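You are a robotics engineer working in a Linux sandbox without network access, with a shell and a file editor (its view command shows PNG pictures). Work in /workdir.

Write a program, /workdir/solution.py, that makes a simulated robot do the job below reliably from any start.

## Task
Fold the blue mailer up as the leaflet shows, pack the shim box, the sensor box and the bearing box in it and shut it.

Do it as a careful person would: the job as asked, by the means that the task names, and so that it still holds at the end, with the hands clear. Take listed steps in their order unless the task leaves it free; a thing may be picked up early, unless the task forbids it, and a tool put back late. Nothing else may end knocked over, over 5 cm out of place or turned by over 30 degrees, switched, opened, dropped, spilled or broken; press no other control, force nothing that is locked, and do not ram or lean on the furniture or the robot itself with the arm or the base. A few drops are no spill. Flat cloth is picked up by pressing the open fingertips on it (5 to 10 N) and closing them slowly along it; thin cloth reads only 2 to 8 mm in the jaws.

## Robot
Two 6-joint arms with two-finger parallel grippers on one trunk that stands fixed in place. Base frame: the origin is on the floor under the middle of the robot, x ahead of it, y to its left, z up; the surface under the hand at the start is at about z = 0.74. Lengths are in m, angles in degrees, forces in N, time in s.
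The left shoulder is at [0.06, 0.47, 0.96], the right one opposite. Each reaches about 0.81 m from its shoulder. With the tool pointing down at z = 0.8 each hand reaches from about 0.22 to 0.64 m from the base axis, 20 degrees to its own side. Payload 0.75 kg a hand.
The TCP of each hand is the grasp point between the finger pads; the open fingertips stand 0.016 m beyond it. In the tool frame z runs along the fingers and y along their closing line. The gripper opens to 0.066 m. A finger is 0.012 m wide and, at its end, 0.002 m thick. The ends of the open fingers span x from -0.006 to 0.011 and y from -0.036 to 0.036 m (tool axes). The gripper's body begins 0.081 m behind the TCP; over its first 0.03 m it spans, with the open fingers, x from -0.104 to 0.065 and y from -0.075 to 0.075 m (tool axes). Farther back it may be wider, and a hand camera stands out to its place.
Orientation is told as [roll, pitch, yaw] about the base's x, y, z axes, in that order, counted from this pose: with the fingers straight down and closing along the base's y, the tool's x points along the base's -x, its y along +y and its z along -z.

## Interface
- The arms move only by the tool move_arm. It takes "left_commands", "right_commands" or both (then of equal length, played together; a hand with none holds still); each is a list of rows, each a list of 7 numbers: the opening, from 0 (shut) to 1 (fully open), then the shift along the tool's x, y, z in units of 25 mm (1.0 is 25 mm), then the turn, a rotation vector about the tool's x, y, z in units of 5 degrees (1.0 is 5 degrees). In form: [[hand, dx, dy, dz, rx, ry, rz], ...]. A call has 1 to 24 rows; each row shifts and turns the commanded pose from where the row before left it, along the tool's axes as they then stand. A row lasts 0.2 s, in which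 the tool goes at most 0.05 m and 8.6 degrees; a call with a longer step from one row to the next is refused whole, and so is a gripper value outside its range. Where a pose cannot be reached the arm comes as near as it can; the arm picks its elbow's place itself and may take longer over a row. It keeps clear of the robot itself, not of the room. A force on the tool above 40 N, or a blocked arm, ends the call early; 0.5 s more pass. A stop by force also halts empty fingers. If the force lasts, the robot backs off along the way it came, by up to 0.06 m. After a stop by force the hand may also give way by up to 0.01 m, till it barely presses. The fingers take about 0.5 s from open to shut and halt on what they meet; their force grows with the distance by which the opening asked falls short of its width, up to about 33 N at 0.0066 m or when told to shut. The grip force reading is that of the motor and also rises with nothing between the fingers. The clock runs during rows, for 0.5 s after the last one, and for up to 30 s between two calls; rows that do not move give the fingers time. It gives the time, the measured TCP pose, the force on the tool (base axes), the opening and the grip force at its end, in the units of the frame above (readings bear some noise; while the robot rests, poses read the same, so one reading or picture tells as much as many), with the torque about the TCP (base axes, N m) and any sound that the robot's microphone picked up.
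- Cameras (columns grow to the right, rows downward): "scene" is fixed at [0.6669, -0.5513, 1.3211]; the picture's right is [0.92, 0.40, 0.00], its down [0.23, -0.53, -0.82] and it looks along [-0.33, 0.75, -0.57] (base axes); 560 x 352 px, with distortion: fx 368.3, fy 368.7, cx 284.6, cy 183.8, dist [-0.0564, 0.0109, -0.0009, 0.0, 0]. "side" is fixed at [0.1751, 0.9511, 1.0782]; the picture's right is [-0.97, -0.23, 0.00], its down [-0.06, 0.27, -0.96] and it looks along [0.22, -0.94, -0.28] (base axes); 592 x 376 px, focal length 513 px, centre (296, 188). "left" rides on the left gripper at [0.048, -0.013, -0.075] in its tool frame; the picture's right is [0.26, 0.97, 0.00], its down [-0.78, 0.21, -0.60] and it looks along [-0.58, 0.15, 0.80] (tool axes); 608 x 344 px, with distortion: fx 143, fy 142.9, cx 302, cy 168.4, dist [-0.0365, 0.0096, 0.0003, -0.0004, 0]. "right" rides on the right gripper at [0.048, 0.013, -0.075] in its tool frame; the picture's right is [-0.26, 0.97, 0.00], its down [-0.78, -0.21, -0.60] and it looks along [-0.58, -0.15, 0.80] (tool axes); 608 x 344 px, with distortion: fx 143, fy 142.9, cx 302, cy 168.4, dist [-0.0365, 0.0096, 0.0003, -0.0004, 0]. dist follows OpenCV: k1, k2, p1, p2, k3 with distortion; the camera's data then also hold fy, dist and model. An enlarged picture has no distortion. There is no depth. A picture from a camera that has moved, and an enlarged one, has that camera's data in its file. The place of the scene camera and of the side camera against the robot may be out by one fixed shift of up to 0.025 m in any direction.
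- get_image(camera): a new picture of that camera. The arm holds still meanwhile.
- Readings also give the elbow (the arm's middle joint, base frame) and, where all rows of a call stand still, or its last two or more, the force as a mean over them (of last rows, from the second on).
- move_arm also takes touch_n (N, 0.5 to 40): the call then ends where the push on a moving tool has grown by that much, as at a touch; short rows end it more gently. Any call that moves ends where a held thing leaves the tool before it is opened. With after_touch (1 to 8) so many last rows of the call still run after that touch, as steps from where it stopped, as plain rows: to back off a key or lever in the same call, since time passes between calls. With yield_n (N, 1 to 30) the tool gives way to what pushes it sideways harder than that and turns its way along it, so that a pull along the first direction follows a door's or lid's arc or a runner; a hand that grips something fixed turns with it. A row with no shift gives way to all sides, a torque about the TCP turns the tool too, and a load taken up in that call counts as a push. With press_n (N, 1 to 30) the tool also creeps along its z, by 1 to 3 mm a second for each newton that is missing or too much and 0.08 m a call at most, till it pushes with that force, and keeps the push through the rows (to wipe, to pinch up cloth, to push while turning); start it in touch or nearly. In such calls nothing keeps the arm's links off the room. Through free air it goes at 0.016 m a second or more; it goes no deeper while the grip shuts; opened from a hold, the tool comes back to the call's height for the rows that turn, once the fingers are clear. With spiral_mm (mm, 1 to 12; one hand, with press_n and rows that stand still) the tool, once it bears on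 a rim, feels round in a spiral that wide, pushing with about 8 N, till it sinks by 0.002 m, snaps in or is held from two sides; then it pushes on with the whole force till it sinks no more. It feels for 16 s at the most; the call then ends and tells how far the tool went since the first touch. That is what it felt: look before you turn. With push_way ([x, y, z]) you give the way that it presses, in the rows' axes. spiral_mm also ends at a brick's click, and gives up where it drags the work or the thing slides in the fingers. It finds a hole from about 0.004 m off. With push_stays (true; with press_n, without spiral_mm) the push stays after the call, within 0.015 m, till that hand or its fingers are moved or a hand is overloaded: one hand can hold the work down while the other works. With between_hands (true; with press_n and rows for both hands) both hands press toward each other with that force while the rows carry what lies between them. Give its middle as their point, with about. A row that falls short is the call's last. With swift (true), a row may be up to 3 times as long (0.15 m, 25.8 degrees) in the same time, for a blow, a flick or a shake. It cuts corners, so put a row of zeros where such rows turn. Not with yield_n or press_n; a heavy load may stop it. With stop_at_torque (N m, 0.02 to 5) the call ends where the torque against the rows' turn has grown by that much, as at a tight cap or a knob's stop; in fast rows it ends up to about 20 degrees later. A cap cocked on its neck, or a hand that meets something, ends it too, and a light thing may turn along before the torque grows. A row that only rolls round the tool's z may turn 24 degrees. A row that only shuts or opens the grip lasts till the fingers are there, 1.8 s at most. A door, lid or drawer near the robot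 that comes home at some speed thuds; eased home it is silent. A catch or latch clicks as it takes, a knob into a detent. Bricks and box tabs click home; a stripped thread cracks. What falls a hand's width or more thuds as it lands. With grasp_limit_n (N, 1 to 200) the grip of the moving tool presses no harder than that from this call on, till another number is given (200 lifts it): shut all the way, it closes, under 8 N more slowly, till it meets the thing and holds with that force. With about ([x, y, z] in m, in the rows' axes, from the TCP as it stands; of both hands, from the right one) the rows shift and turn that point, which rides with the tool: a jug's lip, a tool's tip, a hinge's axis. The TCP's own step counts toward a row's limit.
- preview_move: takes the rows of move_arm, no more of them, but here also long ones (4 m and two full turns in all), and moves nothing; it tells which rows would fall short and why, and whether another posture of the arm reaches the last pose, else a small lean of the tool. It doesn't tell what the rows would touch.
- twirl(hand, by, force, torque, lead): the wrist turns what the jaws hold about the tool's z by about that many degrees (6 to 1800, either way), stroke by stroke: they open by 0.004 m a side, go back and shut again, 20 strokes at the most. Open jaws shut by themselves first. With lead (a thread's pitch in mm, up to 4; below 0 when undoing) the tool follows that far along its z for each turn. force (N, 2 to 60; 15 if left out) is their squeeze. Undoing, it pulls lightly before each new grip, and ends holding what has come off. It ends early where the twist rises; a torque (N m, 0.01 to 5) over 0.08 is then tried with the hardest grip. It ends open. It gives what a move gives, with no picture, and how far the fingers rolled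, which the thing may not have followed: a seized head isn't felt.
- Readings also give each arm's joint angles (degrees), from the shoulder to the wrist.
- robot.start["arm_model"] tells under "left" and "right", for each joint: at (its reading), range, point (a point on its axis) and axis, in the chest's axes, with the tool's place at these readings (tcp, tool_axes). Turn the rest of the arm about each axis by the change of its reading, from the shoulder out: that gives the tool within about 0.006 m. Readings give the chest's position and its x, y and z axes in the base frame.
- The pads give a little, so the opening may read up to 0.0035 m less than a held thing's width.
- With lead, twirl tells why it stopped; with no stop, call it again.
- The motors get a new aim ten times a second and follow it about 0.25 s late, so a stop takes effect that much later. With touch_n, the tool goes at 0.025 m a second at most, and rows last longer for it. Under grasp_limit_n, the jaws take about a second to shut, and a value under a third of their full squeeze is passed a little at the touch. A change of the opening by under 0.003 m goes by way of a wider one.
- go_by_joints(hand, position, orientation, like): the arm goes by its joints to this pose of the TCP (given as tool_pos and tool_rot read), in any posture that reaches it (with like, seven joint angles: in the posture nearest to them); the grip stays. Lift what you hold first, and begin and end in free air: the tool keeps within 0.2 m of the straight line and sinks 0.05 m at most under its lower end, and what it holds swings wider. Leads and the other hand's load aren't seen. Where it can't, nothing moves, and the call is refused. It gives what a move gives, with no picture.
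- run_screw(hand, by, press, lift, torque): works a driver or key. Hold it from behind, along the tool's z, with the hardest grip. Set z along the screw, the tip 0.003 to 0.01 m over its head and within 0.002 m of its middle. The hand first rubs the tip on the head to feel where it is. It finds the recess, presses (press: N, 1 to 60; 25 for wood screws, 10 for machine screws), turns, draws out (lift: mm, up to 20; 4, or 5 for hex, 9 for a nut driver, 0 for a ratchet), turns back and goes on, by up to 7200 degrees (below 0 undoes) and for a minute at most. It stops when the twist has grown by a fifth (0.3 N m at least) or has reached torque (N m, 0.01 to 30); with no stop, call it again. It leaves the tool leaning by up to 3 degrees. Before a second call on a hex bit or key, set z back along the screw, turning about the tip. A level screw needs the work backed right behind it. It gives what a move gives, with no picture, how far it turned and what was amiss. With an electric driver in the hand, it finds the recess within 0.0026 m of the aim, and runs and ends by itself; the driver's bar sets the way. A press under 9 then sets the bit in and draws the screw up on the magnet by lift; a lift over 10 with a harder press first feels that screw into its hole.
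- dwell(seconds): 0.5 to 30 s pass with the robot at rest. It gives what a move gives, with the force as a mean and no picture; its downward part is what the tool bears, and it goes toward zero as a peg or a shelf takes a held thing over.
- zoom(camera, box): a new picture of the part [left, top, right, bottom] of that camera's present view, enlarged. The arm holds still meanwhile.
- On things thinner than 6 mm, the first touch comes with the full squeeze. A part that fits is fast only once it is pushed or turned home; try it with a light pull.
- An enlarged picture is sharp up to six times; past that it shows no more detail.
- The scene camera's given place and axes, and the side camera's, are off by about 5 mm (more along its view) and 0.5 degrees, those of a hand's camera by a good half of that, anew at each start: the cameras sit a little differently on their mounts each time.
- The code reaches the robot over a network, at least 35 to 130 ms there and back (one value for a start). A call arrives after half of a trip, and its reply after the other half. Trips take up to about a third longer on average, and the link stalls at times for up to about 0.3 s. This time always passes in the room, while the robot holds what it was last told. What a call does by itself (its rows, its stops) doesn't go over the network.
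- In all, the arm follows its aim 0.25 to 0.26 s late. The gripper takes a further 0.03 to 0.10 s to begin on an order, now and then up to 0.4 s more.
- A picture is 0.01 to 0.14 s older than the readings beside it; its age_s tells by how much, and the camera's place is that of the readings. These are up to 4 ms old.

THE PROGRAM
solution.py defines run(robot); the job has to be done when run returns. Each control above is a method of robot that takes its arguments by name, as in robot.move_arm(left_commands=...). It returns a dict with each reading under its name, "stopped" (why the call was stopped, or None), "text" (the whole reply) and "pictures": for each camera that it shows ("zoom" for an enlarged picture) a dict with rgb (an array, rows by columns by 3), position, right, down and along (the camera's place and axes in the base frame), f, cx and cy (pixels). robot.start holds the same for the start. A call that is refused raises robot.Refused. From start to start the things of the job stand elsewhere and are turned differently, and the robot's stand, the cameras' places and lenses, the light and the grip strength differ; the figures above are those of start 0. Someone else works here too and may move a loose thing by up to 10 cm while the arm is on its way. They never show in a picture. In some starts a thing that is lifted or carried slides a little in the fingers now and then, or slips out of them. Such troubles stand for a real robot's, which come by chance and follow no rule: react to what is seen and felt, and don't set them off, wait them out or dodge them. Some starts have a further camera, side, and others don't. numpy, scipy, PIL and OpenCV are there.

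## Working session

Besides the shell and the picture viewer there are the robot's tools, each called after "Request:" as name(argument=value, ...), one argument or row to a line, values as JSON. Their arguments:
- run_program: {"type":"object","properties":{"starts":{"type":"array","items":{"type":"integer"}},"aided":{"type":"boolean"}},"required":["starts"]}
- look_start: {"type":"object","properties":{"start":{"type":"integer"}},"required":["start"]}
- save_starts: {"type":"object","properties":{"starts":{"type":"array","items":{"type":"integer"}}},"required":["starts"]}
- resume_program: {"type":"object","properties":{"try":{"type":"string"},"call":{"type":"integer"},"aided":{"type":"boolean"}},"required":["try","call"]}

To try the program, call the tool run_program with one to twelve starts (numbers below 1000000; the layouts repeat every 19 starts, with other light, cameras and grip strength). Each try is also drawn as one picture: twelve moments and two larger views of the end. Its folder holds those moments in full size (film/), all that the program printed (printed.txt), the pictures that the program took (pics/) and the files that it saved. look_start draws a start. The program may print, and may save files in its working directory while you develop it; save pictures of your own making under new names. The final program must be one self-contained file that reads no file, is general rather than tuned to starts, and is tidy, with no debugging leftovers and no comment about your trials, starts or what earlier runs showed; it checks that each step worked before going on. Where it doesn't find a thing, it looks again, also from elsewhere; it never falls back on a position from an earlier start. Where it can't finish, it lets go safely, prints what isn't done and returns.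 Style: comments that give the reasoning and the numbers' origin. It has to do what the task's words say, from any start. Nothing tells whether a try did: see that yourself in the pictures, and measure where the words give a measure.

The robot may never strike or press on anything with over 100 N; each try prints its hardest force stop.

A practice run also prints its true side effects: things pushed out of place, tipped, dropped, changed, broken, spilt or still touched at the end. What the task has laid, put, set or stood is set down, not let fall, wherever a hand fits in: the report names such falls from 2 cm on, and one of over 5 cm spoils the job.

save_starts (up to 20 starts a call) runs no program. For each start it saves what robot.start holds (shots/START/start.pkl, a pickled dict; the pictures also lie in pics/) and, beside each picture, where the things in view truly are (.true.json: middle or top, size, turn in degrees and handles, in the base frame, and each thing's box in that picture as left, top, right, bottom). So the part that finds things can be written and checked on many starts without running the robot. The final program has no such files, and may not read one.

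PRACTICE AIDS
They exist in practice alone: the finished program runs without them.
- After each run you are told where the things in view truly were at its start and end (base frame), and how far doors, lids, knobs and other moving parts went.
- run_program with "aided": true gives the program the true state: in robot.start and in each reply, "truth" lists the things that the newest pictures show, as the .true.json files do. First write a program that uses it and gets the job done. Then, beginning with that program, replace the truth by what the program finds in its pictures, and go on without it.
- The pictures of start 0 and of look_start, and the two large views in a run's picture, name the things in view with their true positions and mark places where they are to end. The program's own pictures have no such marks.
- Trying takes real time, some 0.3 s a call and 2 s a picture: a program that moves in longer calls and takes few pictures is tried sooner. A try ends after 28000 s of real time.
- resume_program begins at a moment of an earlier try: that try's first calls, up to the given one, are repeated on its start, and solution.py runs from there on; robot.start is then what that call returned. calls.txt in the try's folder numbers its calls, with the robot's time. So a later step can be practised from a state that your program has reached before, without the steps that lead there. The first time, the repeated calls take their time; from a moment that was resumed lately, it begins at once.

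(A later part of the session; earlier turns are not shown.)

```bash
cd /workdir; ls; ls runs | tail -20; cat src/f_walls.py
```

```text
__pycache__
build.sh
dev
final.sh
out.sh
pics
runs
shots
solution.py
src
src_076
src_078
src_079
src_080
start0
v
082_start50
083_start59
083_start60
083_start61
083_start62
083_start63
083_start64
083_start65
083_start66
083_start67
083_start68
083_start69
083_start70
084_start59
084_start64
084_start68
085_start68
086_start64
087_start64
088_start64


# ---------------------------------------------------------------- front and back wall

SET = 0.58      # a crease that is held bent for 12 s keeps this share of the angle


def lean_on(rig, h, steps, newtons=0.0, load=0.0):
    """Lead a fingertip through steps of (pose, gap, normal) against a springy flap, bearing down with load.
    The arm is softer than the crease, so the push along the normal is raised by what the last step fell short."""
    arm = rig[h]
    for T, gap, normal in steps:
        arm.part = tip(1, gap)
        rig.move({h: [(T, gap, newtons * normal - load * Z)]}, 30, 20, free=False)
        short = normal @ (at(arm.aim, arm.part) - at(arm.T, arm.part))
        newtons = float(np.clip(newtons + 0.7 * short / arm.give(normal), 0, 12))
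    return newtons


def along(table, x):
    """The table's other columns, interpolated at x in its first."""
    table = np.array(table, float)
    return [np.interp(x, table[:, 0], column) for column in table.T[1:]]


# The left hand as a fork, one finger behind the wall's left end and the ear between the fingers:
# wall angle, then the tool's direction, tilt, roll and opening that keep it off the table and the lid.
FORK = {"back wall": [(25, -95, 72, 20, 66), (40, -100, 75, 35, 66), (60, -100, 76, 55, 66), (80, -96, 74, 75, 66),
                      (98, -95, 71, 92, 66), (112, -95, 67, 92, 66), (134, -95, 65, 93, 66), (144, -99, 59, 100, 66),
                      (160, -95, 52, 102, 66)],
        "front wall": [(25, -85, 68, -20, 66), (40, -80, 70, -35, 66), (60, -80, 67, -55, 66), (80, -84, 63, -75, 66),
                       (98, -85, 61, -90, 66), (112, -85, 59, -90, 56), (126, -82, 56, -90, 46), (140, -80, 52, -90, 36),
                       (160, -80, 46, -90, 30)]}
# How far the hand slants toward an upright wall's foot, so that its camera or its rail clears the table.
SLANT = {"back wall": -17, "front wall": 32}


def left_ear(wall):
    return "left %s ear" % wall.split()[0]


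def fork(mailer, wall, angle, y=82, r=57):
    """Pose, opening and push direction of the fork with its fingertip r up the wall's outer face."""
    toward, tilt, roll, gap = along(FORK[wall], angle)
    frame = mailer.frame(wall, {wall: angle})
    point = at(frame, (np.sign(PANELS[wall][1][0]) * (56.5 + r), y, 0))
    # Past upright the push turns downward, so that the table's friction alone can hold the mailer.
    way = mailer.frame(wall, {wall: np.interp(angle, (0, 80, 104, 130, 160), (0, 80, 136, 168, 173))})[:3, 2]
    return placed(mailer.tool("left", toward, tilt, toward + 90, roll), point, tip(1, gap)), gap, way


def fork_shut(mailer, wall, angle, r):
    """The fork shut on the wall's end and its ear, and turned outward as far as the arm's reach allows. That
    bends the ear out: left as it was lifted, it would jam on the side flap as the wall passes upright."""
    end, ear = np.sign(PANELS[wall][1][0]), left_ear(wall)
    frame = mailer.frame(wall, {wall: angle})
    bent = mailer.frame(ear, {wall: angle, ear: np.interp(angle, (78, 102, 128), (-6, -21, -16))})
    R = from_side("left", bent, SLANT[wall]) @ rot(180 * Z)
    return placed(R, at(frame, (end * (56.5 + r), 85, 0.5))), 0, frame[:3, 2]


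def slot(mailer, wall, angle, gap=9, y=104):
    """The jaws as a slot round the wall's ear. A single finger cannot wedge itself under the flat wall, and
    would fold the ear rather than lift the wall. The ear's bend keeps the gripper's rail off the table."""
    end, ear = np.sign(PANELS[wall][1][0]), left_ear(wall)
    frame = mailer.frame(ear, {wall: angle, ear: np.interp(angle, (10, 45, 82), (41, 21, 11))})
    R = from_side("left", frame, SLANT[wall] * min(angle / 60, 1)) @ rot(180 * Z)
    return placed(R, at(frame, (104 * end, y, -0.5)), tip(1, gap)), gap, mailer.frame(wall, {wall: angle})[:3, 2]


def hold_floor(rig, mailer, h, spot, lean, newtons):
    T = placed(mailer.tool(h, *lean), at(mailer.T, (*spot, CARD + 1.5)))
    rig.travel({h: (pose(p=40 * Z) @ T, 0)})
    rig.hold({h: T}, newtons)


def take_ear(rig, mailer, wall, spot, lean):
    """Slide a finger under the wall's raised ear, and bring the other one down over it."""
    arm, end = rig["left"], np.sign(PANELS[wall][1][0])
    arm.part = tip(1, FULL_GAP)

    def to(y, tilt, z):
        return placed(mailer.tool("left", -90, tilt, 0), at(mailer.T, (104 * end, y, z)), arm.part)
    rig.move({"left": [(to(155, 30, 25), FULL_GAP), to(152, 56, 10), to(150, 56, 5)]}, 80, squeeze=200)
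    rig.settle("left")
    hold_floor(rig, mailer, "right", spot, lean, 14)
    # The fingertip rises as soon as it is under the ear: pushed along the table, it would dig in.
    rig.move({"left": [to(139, 56, 5.2), to(122, 55, 7), slot(mailer, wall, 0, FULL_GAP)[0]]}, 30, free=False)
    if arm.off > 12:
        raise GiveUp("the finger did not get under the ear")
    rig.move({"left": [slot(mailer, wall, 0)[:2]]}, 18, free=False)


def fork_in(rig, mailer, wall):
    angle = mailer.angles[wall] - 7
    rig["left"].part = tip(1, FULL_GAP)
    out, gap, _ = fork(mailer, wall, angle, y=175)
    rig.travel({"left": (pose(p=50 * Z) @ out, gap)})
    rig.move({"left": [out, fork(mailer, wall, angle)[0]]}, 80)


def fork_out(rig, mailer, wall, held):
    """Let the wall spring back from where it was held, and draw the fork out sideways."""
    mailer.angles[wall] = SET * held
    T, gap, way = fork(mailer, wall, (held + 2 * SET * held) / 3)
    rig.move({"left": [(T, gap, way), (*fork(mailer, wall, SET * held)[:2], NO_PUSH)]}, 40, 20, free=False)
    out = fork(mailer, wall, SET * held - 7, y=175)[0]
    rig.move({"left": [fork(mailer, wall, SET * held - 7)[0], out, pose(p=70 * Z) @ out]}, 100)
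    rig["left"].part = tip()


def drag(rig, mailer, h, shift):
    """The hand that holds the floor down slides the mailer along."""
    arm = rig[h]
    arm.from_here()
    start = arm.aim
    rig.move({h: [(pose(p=0.1 * shift) @ start, 0, 6 * unit(shift) - 12 * Z), pose(p=shift) @ start]}, 35, free=False)
    mailer.T = pose(p=(at(arm.T, tip()) - at(start, tip())) * (1, 1, 0)) @ mailer.T


def raise_wall(rig, mailer, wall):
    """Lift the wall's left ear, swing the wall up by it and keep it upright till it has taken a set."""
    arm, end = rig["left"], np.sign(PANELS[wall][1][0])
    spot, lean = {1: ((5, -10), (5, 30, -85)), -1: ((15, -40), (-45, 24, -178))}[end]
    rig.travel({"left": (placed(mailer.tool("left", -90, 10, 0), at(mailer.T, (92 * end, 170, 130))), FULL_GAP),
                "right": (placed(mailer.tool("right", *lean), at(mailer.T, (-20, -150, 140))), 0)})
    for _ in range(4):
        glance(rig, mailer, ["left"], 3)
        if mailer.angles[left_ear(wall)] > 25 or lift_ear(rig, mailer, end):
            break
        rig.move({"left": [pose(p=70 * Z) @ arm.aim]})
    else:
        raise GiveUp("the ear of the %s would not lift" % wall)
    trace(rig, "lifted")
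    take_ear(rig, mailer, wall, spot, lean)
    trace(rig, "taken")
    lean_on(rig, "left", [slot(mailer, wall, a) for a in (12, 25, 40, 52, 64, 76, 84)])
    rig.wait(9)
    trace(rig, "up")
    mailer.angles.update({wall: SET * 86, left_ear(wall): 14})
    rig.move({"left": [(*slot(mailer, wall, a)[:2], NO_PUSH) for a in (66, mailer.angles[wall])]}, 40, 20, free=False)
    out = slot(mailer, wall, mailer.angles[wall] - 5, 40, 185)[0]
    rig.move({"left": [slot(mailer, wall, mailer.angles[wall] - 5, 40)[:2], out, pose(p=60 * Z) @ out]}, 80, least=0.6)
    arm.part = tip()
    rig.travel({"left": (beside(mailer, "left"), FULL_GAP)})
    # With the wall still flat, the lid would slide into whatever stands behind the work place.
    if glance(rig, mailer, ["left"], 6, unsure=[wall]) and mailer.angles[wall] > 30:
        drag(rig, mailer, "right", WORK[:3, 3] - mailer.T[:3, 3])
    rig.let_up("right", by=10)
    rig.move({"right": [pose(p=mailer.T[:3, :3] @ way) @ rig["right"].aim for way in ((-5, -10, 40), (-15, -110, 100))]})


def overbend(rig, mailer, wall, angle):
    """Bend a raised wall far over the floor, so that it springs back to upright."""
    arm, helper, end = rig["left"], rig["right"], np.sign(PANELS[wall][1][0])
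    spot, lean = {1: ((-38, -15), (0, 47, -90)), -1: ((26, -81), (-90, 50, -88))}[end]
    if end < 0:
        # The helper's rail has to pass under the lid's wing.
        R = mailer.tool("right", *lean)
        rig.travel({"right": (placed(R, at(mailer.T, (-10, -150, 70))), 0)})
        rig.move({"right": [placed(R, at(mailer.T, (15, -125, 16)))]})
        rig.hold({"right": placed(R, at(mailer.T, (*spot, CARD + 1.5)))}, 22)
    else:
        hold_floor(rig, mailer, "right", spot, lean, 19)
    grip, y, r = helper.T, 82, 62
    fork_in(rig, mailer, wall)
    first = max(mailer.angles[wall] + 4, 78)
    newtons = lean_on(rig, "left", [fork(mailer, wall, a, r=r) for a in np.linspace(mailer.angles[wall] + 4, first, 3)])
    # Shut on the wall, the hand also presses the mailer's left side down, or it would turn about the helper.
    T, _, way = fork_shut(mailer, wall, first, r)
    rig.move({"left": [(T, 0, newtons * way), T]}, 40, 25, free=False, least=0.4, squeeze=200)
    trace(rig, "shut %.1f" % arm.gap)
    last = 102 if end > 0 else 128      # as far as the wrist rolls, or the gripper's rail clears the table
    newtons = lean_on(rig, "left", [fork_shut(mailer, wall, a, r) for a in np.arange(last, first - 4, -8)[::-1]], newtons, 9)
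    rig.wait(4 if end > 0 else 1)
    trace(rig, "over F%.1f" % newtons)

    def press(a, newtons):
        T, gap, way = fork(mailer, wall, a, y, r=r)
        arm.part = tip(1, gap)
        return T, gap, newtons * way

    def felt():
        """The wall's angle from the fingertip's place; the finger meets the front wall 5 mm ahead of its tip."""
        x, _, z = at(inv(mailer.T @ pose(p=(56.5 * end, 0, CARD / 2))) @ arm.T, arm.part)
        return np.degrees(np.arctan2(z, x * end) + (2 if end > 0 else -6) / np.hypot(x, z))
    newtons = 5.0 if end > 0 else 13.0
    rig.move({"left": [press(last, newtons)]}, 40, 25, free=False)
    for a in [a for a in (118, 134, 143) if a > last] + [angle] * 8:
        rig.move({"left": [press(a - 2, newtons)]}, 15, 10, free=False)
        rig.wait(1.5 if a < angle else 2.5)
        mailer.T, grip = pose(p=(at(helper.T, tip()) - at(grip, tip())) * (1, 1, 0)) @ mailer.T, helper.T
        trace(rig, "F%.1f felt %.0f" % (newtons, felt()))
        newtons = float(np.clip(newtons + 0.6 * (a - felt()) + 2.5 * (a < angle), 5, 24))
    held = felt()
    rig.move({"left": [press(135, 6), press(122, 3)]}, 45, 30, free=False)
    fork_out(rig, mailer, wall, held)
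    # The side flaps have bent the ears outward, and the helper has bent the lid back.
    mailer.angles.update({"%s %s ear" % (h, wall.split()[0]): -15 for h in SIDE})
    if end > 0:
        mailer.angles["lid"] = -12
    rig.let_up("right", by=10)
    rig.move({"right": [pose(p=mailer.T[:3, :3] @ way) @ helper.aim
                        for way in {1: [(-10, -30, 40), (-25, -120, 90)], -1: [(-10, -50, 5), (-40, -80, 70)]}[end]]})
```

```bash
cd /workdir; cat src/g_ears.py src/k_main.py; cat build.sh final.sh; cat dev/part.py dev/full.py
```

```text
# ---------------------------------------------------------------- the ears

def enter_floor(rig, mailer, h, x, y, tilt, newtons=22):
    """Come in between the raised walls and hold the floor down, y toward the hand's own side."""
    R = mailer.tool(h, 0, tilt, -180)
    T = placed(R, at(mailer.T, (x, y * SIDE[h], CARD + 1.5)))
    rig.travel({h: (placed(R, at(mailer.T, (-15, y * SIDE[h], 120))), 0)})
    rig.move({h: [pose(p=mailer.T[:3, :3] @ (-4, 0, 40)) @ T]})
    rig.hold({h: T}, newtons)


def leave_floor(rig, mailer, h):
    rig.let_up(h, by=10)
    y = at(inv(mailer.T) @ rig[h].aim, tip())[1]
    rig.move({h: [placed(mailer.tool(h, 0, 14, -180), at(mailer.T, (-22, y, 120)))]})


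def overfold(rig, mailer, h, flap, R, station, reach, swept, pinched={}, dip=0):
    """Fold an ear or a wing, at station along its crease and reach out from it. The open hand comes from
    the side, and its inner finger sweeps the flap round; then the jaws pinch the flap against its parent
    panel, so that it springs back to a little past square. swept and pinched tell how the other creases
    stand meanwhile. With dip, the sweep begins that much lower, and pauses to let the crease yield.
    Tells whether the jaws had both panels."""
    arm, s, out = rig[h], SIDE[h], SIDE[h] * mailer.T[:3, 1]
    parent, (_, crease), _, _ = PANELS[flap]
    inner = np.sign(R[:, 1] @ mailer.frame(parent)[:3, 2])

    def step(angle, pinch=False):
        frame = mailer.frame(flap, {flap: angle, **(pinched if pinch else swept)})
        radius, low = reach - min(angle / 10, 7), np.interp(angle, (20, 80), (dip, 0))
        gap = radius * sind(angle) + 5 if pinch else FULL_GAP
        push = angle / 40 * (-sind(angle) * out if pinch else frame[:3, 2])
        # The hand dips by turning about its camera, 140 mm back, which has no room to go lower.
        axes = rot(np.degrees(low / 140) * s * mailer.T[:3, 0]) @ R
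        return placed(axes, at(frame, (station - low, crease + s * radius, -1)), tip(inner, gap)), gap, push
    start = placed(step(0)[0][:3, :3], at(mailer.frame(flap), (station - dip, crease + s * reach, -17)), tip(inner, FULL_GAP))
    rig.travel({h: (pose(p=60 * out + 60 * Z) @ start, FULL_GAP)})
    rig.move({h: [pose(p=30 * out) @ start, start]}, 100)
    arm.part = tip(inner, FULL_GAP)
    for angles in ((0, 20, 36), (50,)) if dip else ((0, 25, 50),):
        rig.move({h: [step(a) for a in angles]}, 35, free=False)
        if dip:
            rig.wait(4)
            trace(rig, "paused")
    rig.move({h: [step(75), step(100)]}, 35, free=False)
    trace(rig, "swept")
    # A jammed flap holds the hand back by 25 mm or more.
    folded = arm.off < 15
    if folded:
        arm.part = tip()
        rig.move({h: [step(a, True) for a in (118, 140, 160, 175)]}, 25, free=False, least=0.6, squeeze=200)
        rig.wait(7)
        trace(rig, "held gap %.0f" % arm.gap)
        folded = 6 < arm.gap < 14       # two panels and the wedge between them
        rig.move({h: [step(a, True)[:2] + (NO_PUSH,) for a in (150, 125, 105, 90)]}, 40, free=False, least=0.4)
    else:
        rig.move({h: [step(50), step(20), (start, FULL_GAP, NO_PUSH)]}, 50, free=False)
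        arm.part = tip()
    if folded:
        mailer.angles[flap] = 100
    away = pose(p=75 * out) @ arm.aim
    rig.move({h: [away, pose(p=40 * out + 40 * Z) @ away]}, 120)
    return folded


def fold_ear(rig, mailer, h, wall):
    """The pinch also puts the wall upright. Nothing backs the back wall: a quick push high on its ear
    would take it past upright, and the ear's corner would jam on the side flap."""
    end = np.sign(PANELS[wall][1][0])
    R = mailer.tool(h, -88, 66, 2, 88) if end > 0 else mailer.tool(h, -88, 52, 2, -88)
    return overfold(rig, mailer, h, "%s %s ear" % (h, wall.split()[0]), R, 96.5 * end, 43,
                    {wall: 86}, {wall: 91}, 14.5 * (end > 0))


def fold_ears(rig, mailer, h):
    """The other hand holds the floor; for the front ear its finger leans back as a stop for the wall. Each ear
    is first looked at from a place that does not see it edge-on."""
    other = OTHER[h]
    enter_floor(rig, mailer, other, -4, 28, 19)
    for end, x in (("front", 20), ("back", -35)):
        ear = "%s %s ear" % (h, end)
        if mailer.angles[ear] <= 75:
            rig.travel({h: (beside(mailer, h, x), FULL_GAP)})
            glance(rig, mailer, [h], 4, loose=[ear])
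            if not fold_ear(rig, mailer, h, end + " wall"):
                break
    rig.travel({h: (beside(mailer, h), FULL_GAP)})
    leave_floor(rig, mailer, other)


# ---------------------------------------------------------------- the job

def back_off(rig):
    """After a mishap: let go, draw each hand back along its fingers, then up and out to its own side."""
    for h, arm in rig.arms.items():
        arm.from_here()
        arm.part, arm.push = tip(), NO_PUSH
    for h, arm in rig.arms.items():
        for way in (lambda T: T, lambda T: pose(p=10 * Z) @ T @ pose(p=-60 * Z), lambda T: pose(p=(-15, 50 * SIDE[h], 70)) @ T):
            try:
                if arm.aim[2, 3] < TABLE + 230:
                    rig.move({h: [(way(arm.aim), min(arm.gap + 10, FULL_GAP))]}, 70, free=False, least=0.6, squeeze=200)
            except GiveUp:
                arm.from_here()
    for h, arm in rig.arms.items():
        rig.travel({h: (parked(h), FULL_GAP)})
        # Far off its aim in free air, the arm has another command than the one that is kept here.
        if arm.off > 7:
            arm.restart()


def find_blank(rig):
    """Spot the blank from afar and measure it with the hands. If they do not find it there, all cameras look again."""
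    views = [rig.look("scene")]
    rig.move({h: [parked(h)] for h in SIDE}, 200, 40)
    for _ in range(3):
        try:
            return calibrate(rig, max(map(spot_blank, views), key=lambda found: found[1])[0])
        except GiveUp as trouble:
            print("Looking for the blank:", trouble)
            back_off(rig)
        views = [rig.look(camera) for camera in ("scene", "left", "right")]
    raise GiveUp("the blank is not to be found")


def clear_table(rig, mailer, boxes):
    spot_boxes(rig, boxes)
    for name in boxes:
        if boxes[name] is None:
            find_box(rig, mailer, boxes, name)
    for name in sorted(boxes, key=lambda name: -abs(boxes[name][1, 3])):
        if in_the_way(mailer, name, boxes[name]):
            park(rig, mailer, boxes, name)


def steps(rig, mailer, boxes):
    """The leaflet's steps: what each brings about, the test for it, the work, and the creases that it bends."""
    angles = mailer.angles
    for wall in ("back wall", "front wall"):
        yield "the %s raised" % wall, lambda: angles[wall] > 30, lambda: raise_wall(rig, mailer, wall), [wall, left_ear(wall)]
        yield "the %s upright" % wall, lambda: angles[wall] > (76 if wall == "back wall" else 80), lambda: overbend(rig, mailer, wall, 151), [wall]
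    for h in SIDE:
        ears = [h + " front ear", h + " back ear"]
        yield "the %s ears in" % h, lambda: min(map(angles.get, ears)) > 75, lambda: fold_ears(rig, mailer, h), []
    for h in SIDE:
        yield "the %s wall latched" % h, lambda: h in mailer.latched, lambda: fold_side(rig, mailer, h), side_creases(h)
    for name in STACK:
        yield "the %s packed" % name, lambda: name not in boxes, lambda: pack(rig, mailer, boxes, name), []
    wings = [h + " lid wing" for h in SIDE]
    for h, wing in zip(SIDE, wings):
        yield "the %s folded" % wing, lambda: angles[wing] > 70, lambda: fold_wing(rig, mailer, h), ["lid"]
    yield ("the lid shut", lambda: angles["back wall"] + angles["lid"] > 168 and min(map(angles.get, wings)) > 70,
           lambda: shut_lid(rig, mailer, "left"), ["lid", "tuck flap"])


def work_through(rig, mailer, boxes):
    """Each step is tried till the pictures show it done, four times at the most."""
    for what, done, work, creases in steps(rig, mailer, boxes):
        for attempt in range(5):
            if done():
                break
            if attempt == 4:
                raise GiveUp("could not get " + what)
            stage(rig, mailer, boxes, what, attempt)
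            try:
                if len(mailer.latched) < 2:
                    clear_table(rig, mailer, boxes)
                bring(rig, mailer)
                work()
                survey(rig, mailer, unsure=creases)
            except GiveUp as trouble:
                print("On the way to %s: %s" % (what, trouble))
                mishap(rig, trouble)
                back_off(rig)
                survey(rig, mailer, unsure=creases)
        print("Done:", what)


def do_job(rig):
    mailer, boxes = Mailer(find_blank(rig)), dict.fromkeys(BOXES)
    begun(rig, mailer, boxes)
    work_through(rig, mailer, boxes)


def run(robot):
    rig = Rig(robot)
    try:
        do_job(rig)
    except (GiveUp, ValueError, robot.Refused) as trouble:
        print("The mailer is not packed and shut: %s. Only the steps named above are done." % trouble)
    try:
        back_off(rig)
    except (GiveUp, robot.Refused) as trouble:
        print("The hands could not be drawn back:", trouble)
#!/bin/bash
# usage: build.sh dev/experiment.py [checkpoint path]
cd /workdir; cat src/*.py dev/harness.py $1 > solution.py
if [ -n "$2" ]; then echo "CK='/workdir/$2'" >> solution.py; python3 -c "import pickle;print('resume at call',pickle.load(open('$2','rb'))['n'])"; else echo "CK=None" >> solution.py; fi
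cat src/*.py > dev/lib.py; python3 -m py_compile solution.py
python3 dev/dry.py
#!/bin/bash
# writes the final solution.py: src without the development hooks
cd /workdir; cat src/*.py | grep -vE '^\s+(trace|note|note_box|begun|stage|mishap)\(rig' | python3 -c "
import sys,re; s=sys.stdin.read(); s=re.sub(r'\n{4,}','\n\n\n',s); s=re.sub(r'\n+(# -{20,})',r'\n\n\n\1',s); sys.stdout.write(s)" > solution.py; python3 -m py_compile solution.py; wc solution.py
def experiment(rig,m=None,boxes=None):
    global steps
    all_steps=steps
    def steps(*a):
        for st in all_steps(*a):
            if 'packed' in st[0]: return
            yield st
    if m is None: do_job(rig)
    else: work_through(rig,revive(m),boxes)
    say('DONE')
def experiment(rig,m=None,boxes=None):
    if m is None: do_job(rig)
    else: work_through(rig,revive(m),boxes)
    say('DONE')
```

```bash
cd /workdir; cat dev/show.sh; cat dev/harness.py | head -120; ls runs/084_start64 runs/079_start37
```

```text
#!/bin/bash
# show.sh run start from-pattern to-pattern : compact slice of out.txt
sed -n "/$3/,/$4/p" /workdir/runs/$1_start$2/out.txt | grep -v "box #" | sed 's/ stray / s/; s/ moved \[[^]]*\]//; s/  */ /g' | cut -c1-${W:-170}


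# ================= development only =================
import pickle, os, sys, time, copy
np.set_printoptions(precision=1,suppress=True,linewidth=200)
class Spy:
    def __init__(s,robot,n=0):
        s.robot=robot; s.start=robot.start; s.Refused=robot.Refused; s.n=n; s.log=[]; s.last=robot.start; s.rig=None; s.tag=''; s.things={}; s.see(robot.start)
    def see(s,r):
        for t in r.get('truth',[]): s.things[t['name']]=dict(t,n=s.n)
    def __getattr__(s,name):
        f=getattr(s.robot,name)
        def call(**k):
            r=f(**k); s.n+=1; s.see(r)
            if 'clock' in r: s.last=r
            elif 'truth' in r: s.last=dict(s.last,truth=r['truth'])
            e=dict(n=s.n,name=name,k=k,r=dict(r),tag=s.tag)
            if name=='move_arm' or name=='dwell': e['r'].pop('pictures',None)
            if s.rig: e['arms']={h:dict(a.__dict__) for h,a in s.rig.arms.items()}; e['scene_fix']=np.eye(4); e['fix']=getattr(s.rig,'fix',np.eye(4))
            s.log.append(e)
            for line in r.get('text','').split('\n'):
                if 'clock' in r and not line.startswith(('left_','right_','chest','clock')) and 'joints allow' not in line and 'stops so far' not in line: say('   [%d] TEXT'%s.n,line[:90])
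            return r
        return call
_out=None
def say(*a):
    global _out
    if _out is None: _out=open('out.txt','w')
    print(*a,file=_out,flush=True)
SHORT={'front wall':'F','back wall':'B','lid':'lid','tuck flap':'tuck'}
for _s in ('left','right'):
    for _k,_v in (('front ear','fe'),('back ear','be'),('outer wall','out'),('wall top','top'),('inner wall','in'),('lid wing','wing')): SHORT[_s+' '+_k]=_s[0].upper()+_v
def truth(rig,only=None):
    tr={t['name']:t for t in rig.robot.last.get('truth',[])}; o=[]
    if 'blue mailer' in tr: m=tr['blue mailer']; o.append('M(%d,%d,%d y%d t%s)'%(*(1000*np.array(m['centre'])-[0,0,741]),wrap(m['yaw']+90),m['tilt']))
    for k,v in SHORT.items():
        t=tr.get('blue mailer '+k)
        if t and (only is None and abs(t['now'])>1.6 or only and v in only.split()): o.append('%s=%d'%(v,round(t['now'])))
    return ' '.join(o)
def checkpoint(name,rig,**state):
    d={k:v for k,v in rig.__dict__.items() if k!='robot'}
    pickle.dump(dict(n=rig.robot.n,arms={h:a.__dict__ for h,a in rig.arms.items()},rig={k:v for k,v in d.items() if k!='arms'},state=state,start0=rig.robot.start0,things=rig.robot.things,last={k:v for k,v in rig.robot.last.items() if k!='pictures'}),open('ck_%s.pkl'%name,'wb'))
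def begin(robot,ck=None):
    spy=Spy(robot)
    if ck is None:
        rig=Rig(spy); spy.start0={k:v for k,v in robot.start['pictures'].items()}; state={}
    else:
        c=min((pickle.load(open(k,'rb')) for k in ck.split(',')),key=lambda c:sum(np.linalg.norm(c['arms'][h]['read'][:3,3]-1000*np.array(robot.start[h+'_tool_pos'])) for h in SIDE)); rig=Rig.__new__(Rig); rig.__dict__.update(c['rig']); rig.robot=spy; rig.arms={}
        for h,d in c['arms'].items(): a=Arm.__new__(Arm); a.part=tip(); a.__dict__.update(d); rig.arms[h]=a
        spy.n=c['n']; spy.start0=c['start0']; state=c['state']; spy.things=c.get('things',{})
    spy.rig=rig
    return rig,state
def run(robot):
    rig,state=begin(robot,CK)
    try: experiment(rig,**state)
    except Exception:
        import traceback; say(traceback.format_exc()[-700:])
    say('END t%.0f'%rig.robot.last['clock'],truth(rig,'F B lid tuck Lwing Rwing'),'| all:',{SHORT[k]:round(t['now']) for k in SHORT for t in [rig.robot.things.get('blue mailer '+k)] if t}); boxes_now(rig)
    pickle.dump(rig.robot.log,open('log.pkl','wb'))
PIV={'back wall':(56.5,0),'front wall':(-56.5,0),'lid':(129.5,0),'tuck flap':(239.3,0)}
for _h,_s in SIDE.items():
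    for _k,_v in (('front ear',(-93.8,90)),('back ear',(93.8,90)),('outer wall',(0,93.2)),('wall top',(0,166.2)),('inner wall',(0,173.1)),('lid wing',(182.9,82.2))): PIV[_h+' '+_k]=(_v[0],_v[1]*_s)
_LAST=dict(T=np.eye(4),angles={})
def true_mailer(reply,angles=None):
    tr={t['name']:t for t in reply.get('truth',[])}; m=tr.get('blue mailer'); M=Mailer(np.eye(4))
    M.angles.update(angles or _LAST['angles'])
    seen={k:tr['blue mailer '+k] for k in PIV if 'blue mailer '+k in tr}
    for k,t in seen.items(): M.angles[k]=t['now']
    def known(k): return k=='floor' or k in seen and known(PANELS[k][0])
    ks=[k for k in seen if known(PANELS[k][0])]
    A=np.array([vec(0,0,1)]*bool(m)+[at(M.frame(PANELS[k][0]),(*PIV[k],1.5)) for k in ks]); Bp=1000*np.array(([m['centre']] if m else [])+[seen[k]['pivot'] for k in ks])
    M.seen=list(seen); M.known=bool(m) or len(ks)>1
    if not M.known: M.T=_LAST['T']; return M
    f=lambda x:np.r_[(at(on_table(*x),A)-Bp)[:,:2].ravel(),wrap(x[2]-m['yaw']-90) if m else 0]
    M.T=on_table(*least_squares(f,[*Bp[0,:2],m['yaw']+90 if m else 0]).x); _LAST.update(T=M.T,angles=dict(M.angles)); return M
def true_place(rig): return true_mailer(rig.robot.last).T
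def aided(rig): return 'truth' in rig.robot.last
TR=dict(m=None,hands='lr',only=None)
DRY=False
def trace(rig,tag):
    s=tag+' #%d t%.0f'%(rig.robot.n,rig.robot.last['clock']); I=inv(rig.fix@true_place(rig)) if aided(rig) else inv(TR['m'].T)
    for h in SIDE:
        if h[0] in TR['hands']:
            a=rig[h]; p=a.part; s+=' %s%s e%s'%(h[0],np.round(at(I@a.T,p)).astype(int),np.round(at(I@a.aim,p)-at(I@a.T,p)).astype(int))
    say('  '+' '.join(s.split()).replace('[ ','['),truth(rig,TR['only']))
def revive(d):
    m=Mailer(np.eye(4)); m.__dict__.update(d); TR['m']=m; return m
def begun(rig,m,boxes):
    TR['m']=m; rig.fix=m.T@inv(true_place(rig)) if aided(rig) else np.eye(4)
def stage(rig,m,boxes,what,attempt):
    say('STAGE %s (%d) #%d t%.0f at(%.0f,%.0f,%.0f)'%(what,attempt,rig.robot.n,rig.robot.last['clock'],*m.T[:2,3],heading(m.T)))
    if rig.robot.last['clock']>TR.get('until',1500) or attempt>2: raise SystemError('enough')
    checkpoint(str(rig.robot.n),rig,m=m.__dict__,boxes=boxes)
    N='L' if 'left' in what else 'R'
    TR['only']='B lid Lbe' if 'back wall' in what else 'F Lfe' if 'front wall' in what else 'F B lid' if 'packed' in what else 'F B %sfe %sbe'%(N,N) if 'ears' in what else 'F B %sout %stop %sin'%(N,N,N) if 'latched' in what else 'F B lid tuck Lwing Rwing'
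def mishap(rig,trouble):
    import traceback
    say('MISHAP #%d'%rig.robot.n,trouble,'in',' '.join('%s:%d'%(f.name,f.lineno) for f in traceback.extract_tb(trouble.__traceback__)[2:] if f.name not in('move','row','<listcomp>','<dictcomp>'))); trace(rig,'at')
def note(rig,m,new,stray,met):
    L=rig.robot.log; k=0
    while k<len(L) and L[-1-k]['name']=='get_image' and 'prior' not in L[-1-k]: L[-1-k].update(prior=(m.T.copy(),dict(m.angles),set(m.latched)),tag='survey',fit=(new.T,dict(new.angles))); k+=1
    s='  seen #%d stray %.2f met %d moved %s'%(rig.robot.n,stray,met,np.round(apart(m.T,new.T)[[0,1,5]]).astype(int))
    if aided(rig):
        t=true_mailer(dict(truth=[x for e in L[-max(k,1):] for x in e['r'].get('truth',[])]),new.angles)
        s+=' err %s '%(apart(rig.fix@t.T,new.T)[[0,1,5]] if t.known else '?')+' '.join('%s%.0f:%+.0f'%(SHORT[k],a,new.angles[k]-a) for k,a in t.angles.items() if abs(new.angles[k]-a)>4)
    else: s+=' '+' '.join('%s=%.0f'%(SHORT[k],a) for k,a in new.angles.items() if abs(a-m.angles[k])>4)
    say(s)
def note_box(rig,name,box,match):
    t=rig.robot.things.get(name); s='  box #%d %s %.2f (%.0f,%.0f,%.0f)'%(rig.robot.n,name[:4],match,*box[:2,3],heading(box))
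    if t: s+=' err (%.0f %.0f %.0f)'%(*(box[:2,3]-at(rig.fix,1000*np.array(t['centre']))[:2]),(heading(box)-t['yaw']+90)%180-90)
    say(s)
def boxes_now(rig):
    I=inv(true_place(rig)); say('  boxes',[(t['name'][:4],np.round(at(I,1000*np.array(t['centre']))).astype(int).tolist(),round(wrap(t['yaw']+heading(I))),t['tilt']) for k,t in rig.robot.things.items() if k in BOXES])
runs/079_start37:
calls.txt
ck_130.pkl
ck_179.pkl
ck_219.pkl
ck_271.pkl
ck_28.pkl
ck_310.pkl
ck_349.pkl
ck_423.pkl
ck_497.pkl
ck_517.pkl
ck_527.pkl
ck_536.pkl
ck_67.pkl
film
film.png
log.pkl
out.txt
pics
printed.txt
solution.py

runs/084_start64:
calls.txt
ck_106.pkl
ck_156.pkl
ck_28.pkl
film
film.png
log.pkl
out.txt
pics
printed.txt
solution.py
```

```bash
cd /workdir; cat src/h_sides.py; W=170 dev/show.sh 084 64 "left ears in" "left wall latched" | head -90
```

```text
# ---------------------------------------------------------------- the double side walls

def on_flap(mailer, h, wall, curl, r):
    """A point on the inner wall's outer face, r from its crease, and that face's inward normal, with
    the outer wall at the angle wall and the two creases at the wall's top bent by curl in all."""
    top = np.interp(curl, (0, 40, 90, 110, 150, 163, 172, 180), (0, 14, 58, 72, 88, 88, 74, 72))
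    frame = mailer.frame(h + " inner wall", {h + " outer wall": wall, h + " wall top": top, h + " inner wall": curl - top})
    return at(frame, (0, SIDE[h] * (173.1 + r), 0)), frame[:3, 2]


def straddle(rig, mailer, h):
    """Hold the floor down with the inner finger, the outer one beyond the side wall: so the gripper's
    rail is out of the way of the inner wall that the other hand rolls over."""
    arm, s = rig[h], SIDE[h]
    R, arm.part = mailer.T[:3, :3] @ rot(4 * s * X) @ tilted(0, 12, 180), tip(s, FULL_GAP)
    rig.travel({h: (placed(R, at(mailer.T, (-12, 62 * s, 120)), arm.part), FULL_GAP)})
    T = placed(R, at(mailer.T, (0, 65 * s, CARD + 1.5)), arm.part)
    rig.move({h: [pose(p=40 * Z) @ T]})
    rig.hold({h: T}, 22)


def unstraddle(rig, mailer, h):
    rig.let_up(h, by=10)
    rig.move({h: [pose(p=mailer.T[:3, :3] @ (-15, 5 * SIDE[h], 100)) @ rig[h].aim]})
    rig[h].part = tip()


def catch_flap(rig, mailer, h):
    """Raise the flat side flap by its end. The outer fingertip lands on the table just beyond the cut
    edge, closes on it and rises with it by friction, in slow steps: a quick start strips it off.
    The flap is kept up till it has taken a set."""
    arm, s, gap = rig[h], SIDE[h], FULL_GAP - 18
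    out = s * mailer.T[:3, 1]

    def to(z):
        return placed(mailer.tool(h, -90, 10, 0), at(mailer.T, (0, s * 248.5, z)), tip(s, FULL_GAP))
    rig.travel({h: (to(20), FULL_GAP)})
    rig.move({h: [to(8)]}, 60)
    rig.settle(h, within=1.5)
    rig.move({h: [to(-1.5)]}, 15, free=False)
    arm.from_here()
    T, arm.part, arm.drag = arm.T, tip(s, gap), np.zeros(6)
    low = pose(p=-9 * sind(10) * Z) @ T
    rig.move({h: [(T, FULL_GAP, -6 * Z), (low, gap, -6 * Z - 4 * out), low, low, low]}, free=False, squeeze=200)
    for a in (0, 2, 4, 7, 10, 14, 19, 25, 32):
        rig.move({h: [(pose(p=79 * (sind(a) * Z - (1 - cosd(a)) * out)) @ low, gap, -4 * out)]}, 20, free=False, least=0.6)
        # With no edge to push on, the 4 N carry the finger some 10 mm past its aim.
        if out @ (at(arm.T, arm.part) - at(arm.aim, arm.part)) < -5:
            break
    else:
        rig.wait(3.5)
    trace(rig, "held %d" % a)
    arm.from_here()
    arm.part, arm.push = tip(), NO_PUSH
    rig.move({h: [(pose(p=15 * out + 3 * Z) @ arm.aim, FULL_GAP), pose(p=35 * out + 15 * Z) @ arm.aim]}, 60, free=False, least=0.4)
    rig.move({h: [pose(p=45 * Z - 25 * out) @ arm.aim]})


def curl_flap(rig, mailer, h):
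    """One finger scoops under the flap's raised end and keeps the flap curled up till its three
    creases have taken a set."""
    arm, s = rig[h], SIDE[h]
    out, arm.part = s * mailer.T[:3, 1], tip(s, FULL_GAP)

    def to(y, tilt, z):
        return placed(mailer.tool(h, -90, tilt, 0), at(mailer.T, (0, s * y, z)), arm.part)

    def scoop(wall, curl, r, tilt=60, gap=FULL_GAP, newtons=0):
        point, normal = on_flap(mailer, h, wall, curl, r)
        swing, arm.part = max(0, wall - 20) / 4, tip(s, gap)
        return placed(mailer.tool(h, swing - 90, tilt, swing), point, arm.part), gap, newtons * normal
    rig.move({h: [(to(262, 35, 35), FULL_GAP), to(258, 60, 13), to(255, 60, 6.5)]}, 80)
    rig.settle(h)
    rig.move({h: [to(224, 60, 7)]}, 30, free=False)
    rig.move({h: [scoop(*step) for step in (
        (8, 18, 54), (18, 24, 54, 60, 66, 0.5), (34, 30, 52, 60, 66, 1), (52, 32, 50, 60, 60, 1.5),
        (70, 34, 48, 60, 45, 2), (86, 40, 46, 58, 25, 2.5), (90, 46, 46, 55, 5, 3))]}, 45, 25, free=False)
    rig.wait(5)
    trace(rig, "held")
    rig.move({h: [scoop(76, 38, 46, 55, 0, 1.5), scoop(56, 32, 48, 55, 0), scoop(36, 24, 52, 55, 0)]}, 60, free=False)
    rig.move({h: [pose(p=50 * out) @ arm.aim, pose(p=70 * out + 60 * Z) @ arm.aim]}, 100)
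    arm.part = tip()


def roll_flap(rig, mailer, h):
    """The inner finger rolls the curled flap over and down into the box, while the outer one backs
    the outer wall; then the jaws close on the double wall, and the tabs click into the floor. Tells whether
    both have."""
    arm, s, rig.heard = rig[h], SIDE[h], ""
    curled = mailer.angles[h + " wall top"] + mailer.angles[h + " inner wall"]

    def axes(tilt):
        """The hand leans away from the lid, to keep its camera off the wing."""
        return mailer.T[:3, :3] @ rot(-s * tilt * X) @ tilted(0, 10, -170 * s)

    def step(wall, curl, r, tilt, newtons):
        point, normal = on_flap(mailer, h, wall, max(curl, min(curled, 80)), r)
        _, y, z = at(inv(mailer.T), point)
        gap = min((94.7 + z * cosd(wall) - s * y) / cosd(tilt) / cosd(10), FULL_GAP) if curl > 100 else 40
        arm.part = tip(s, gap)
        return placed(axes(tilt), point, arm.part), gap, newtons * normal

    def behind(wall, newtons, short=0):
        """The outer finger behind the outer wall's top. The inner one rides on the flap, 16 mm from its end."""
        frame = mailer.frame(h + " outer wall", {h + " outer wall": wall})
        point = at(frame, (0, s * 166.2, 0)) + 8 * axes(24)[:, 2] + short * s * mailer.T[:3, 1]
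        return placed(axes(24), point, tip(-s, 56)), 56, newtons * frame[:3, 2]
    if curled > 80:
        # It has been rolled before and has sprung back: the outer finger sets the outer wall up again.
        wall = mailer.angles[h + " outer wall"]
        first = [behind(wall, 0, 12)] + [behind(wall + t * (86 - wall), 2 * t) for t in (0, 0.5, 1)] + [step(86, 112, 28, 20, 3)]
    else:
        # Pushed close to the top and stroked toward its end, the flap bends at the outer of the two top creases.
        first = [step(*row) for row in ((30, 22, 34, 18, 0), (56, 28, 24, 20, 0.5), (76, 34, 17, 22, 1.5), (88, 44, 14, 22, 2.5),
                                        (88, 66, 15, 22, 3.5), (88, 90, 18, 22, 4), (87, 110, 24, 20, 3))]
    start, gap, _ = first[0]
    rig.travel({h: (pose(p=70 * Z + 15 * s * mailer.T[:3, 1]) @ start, gap)})
    rig.move({h: [start]}, 80)
    rig.move({h: first[1:]}, 30, free=False, least=0.6, squeeze=200)
    trace(rig, "roll gap %.0f" % arm.gap)
    if arm.off > 12:
        raise GiveUp("the %s flap does not roll over" % h)
    # The outer wall is left 2 to 4 degrees short of upright: leaning in, it would wedge the ears under the flap.
    for rows in (((86, 130, 40, 14, 1.5), (86, 150, 56, 5, 1), (87, 164, 60, 1, 0)), ((89, 173, 61, 0, 0), (90, 180, 61, 0, 0))):
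        rig.move({h: [step(*row) for row in rows]}, 30, free=False, least=0.6, squeeze=200)
        trace(rig, "roll gap %.0f" % arm.gap)
    arm.from_here()
    T = arm.aim
    # Sliding down, the pinch draws the tabs into their slots; a push on the top then sets them home.
    rig.move({h: [(T, 0)] * 3}, free=False, squeeze=18)
    rig.move({h: [(pose(p=-drop * Z) @ T, 0, -14 * Z) for drop in (2, 4, 6, 6)]}, 20, free=False, least=0.4)
    trace(rig, "down gap %.0f" % arm.gap)
    arm.from_here()
    arm.part = tip()
    rig.move({h: [(arm.aim, 0, -5 * Z), (arm.aim, 24), (arm.aim, 24, NO_PUSH)]}, free=False, least=0.6)
    mailer.angles.update({h + " outer wall": 90, h + " wall top": 82, h + " inner wall": 98})
    top = placed(arm.aim[:3, :3], at(mailer.T, (0, 89.5 * s, 77)))
    rig.move({h: [pose(p=15 * Z) @ top]}, 60, squeeze=200)
    if rig.heard.count("click") < 2:
        rig.move({h: [(arm.aim, 0)]}, least=0.6)
        rig.settle(h)
        rig.hold({h: top}, 16)
        trace(rig, "pressed")
        rig.let_up(h, by=15)
    rig.move({h: [pose(p=25 * Z) @ arm.aim]})
    rig.travel({h: (beside(mailer, h), FULL_GAP)})
    return rig.heard.count("click") >= 2


def fold_side(rig, mailer, h):
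    creases = side_creases(h)
    # A loose wall springs back to about 50 degrees. One that has stayed up holds by a tab that has clicked already.
    stayed_up = mailer.angles[h + " outer wall"] > 83
    straddle(rig, mailer, OTHER[h])
    if mailer.angles[h + " outer wall"] < 20:
        for _ in range(8):
            glance(rig, mailer, [h], loose=creases[2:])
            trace(rig, "end %.0f" % at(inv(mailer.T) @ mailer.frame(creases[2]), (0, 245 * SIDE[h], 0))[2])
            if at(inv(mailer.T) @ mailer.frame(creases[2]), (0, 245 * SIDE[h], 0))[2] > 10:
                break
            catch_flap(rig, mailer, h)
        else:
            raise GiveUp("the %s flap would not lift" % h)
        curl_flap(rig, mailer, h)
        mailer.angles.update(zip(creases, (50, 6, 20)))
        glance(rig, mailer, [h], unsure=creases)
    if mailer.angles[h + " outer wall"] > 20 and (roll_flap(rig, mailer, h) or stayed_up):
        mailer.latched.add(h)
        mailer.angles.update(zip(creases + [h + " front ear", h + " back ear"], (90, 79, 101, 90, 90)))
    elif mailer.angles[h + " outer wall"] > 20:
        mailer.angles.update(zip(creases, (52, 40, 63)))        # where it springs back to
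    unstraddle(rig, mailer, OTHER[h])
```

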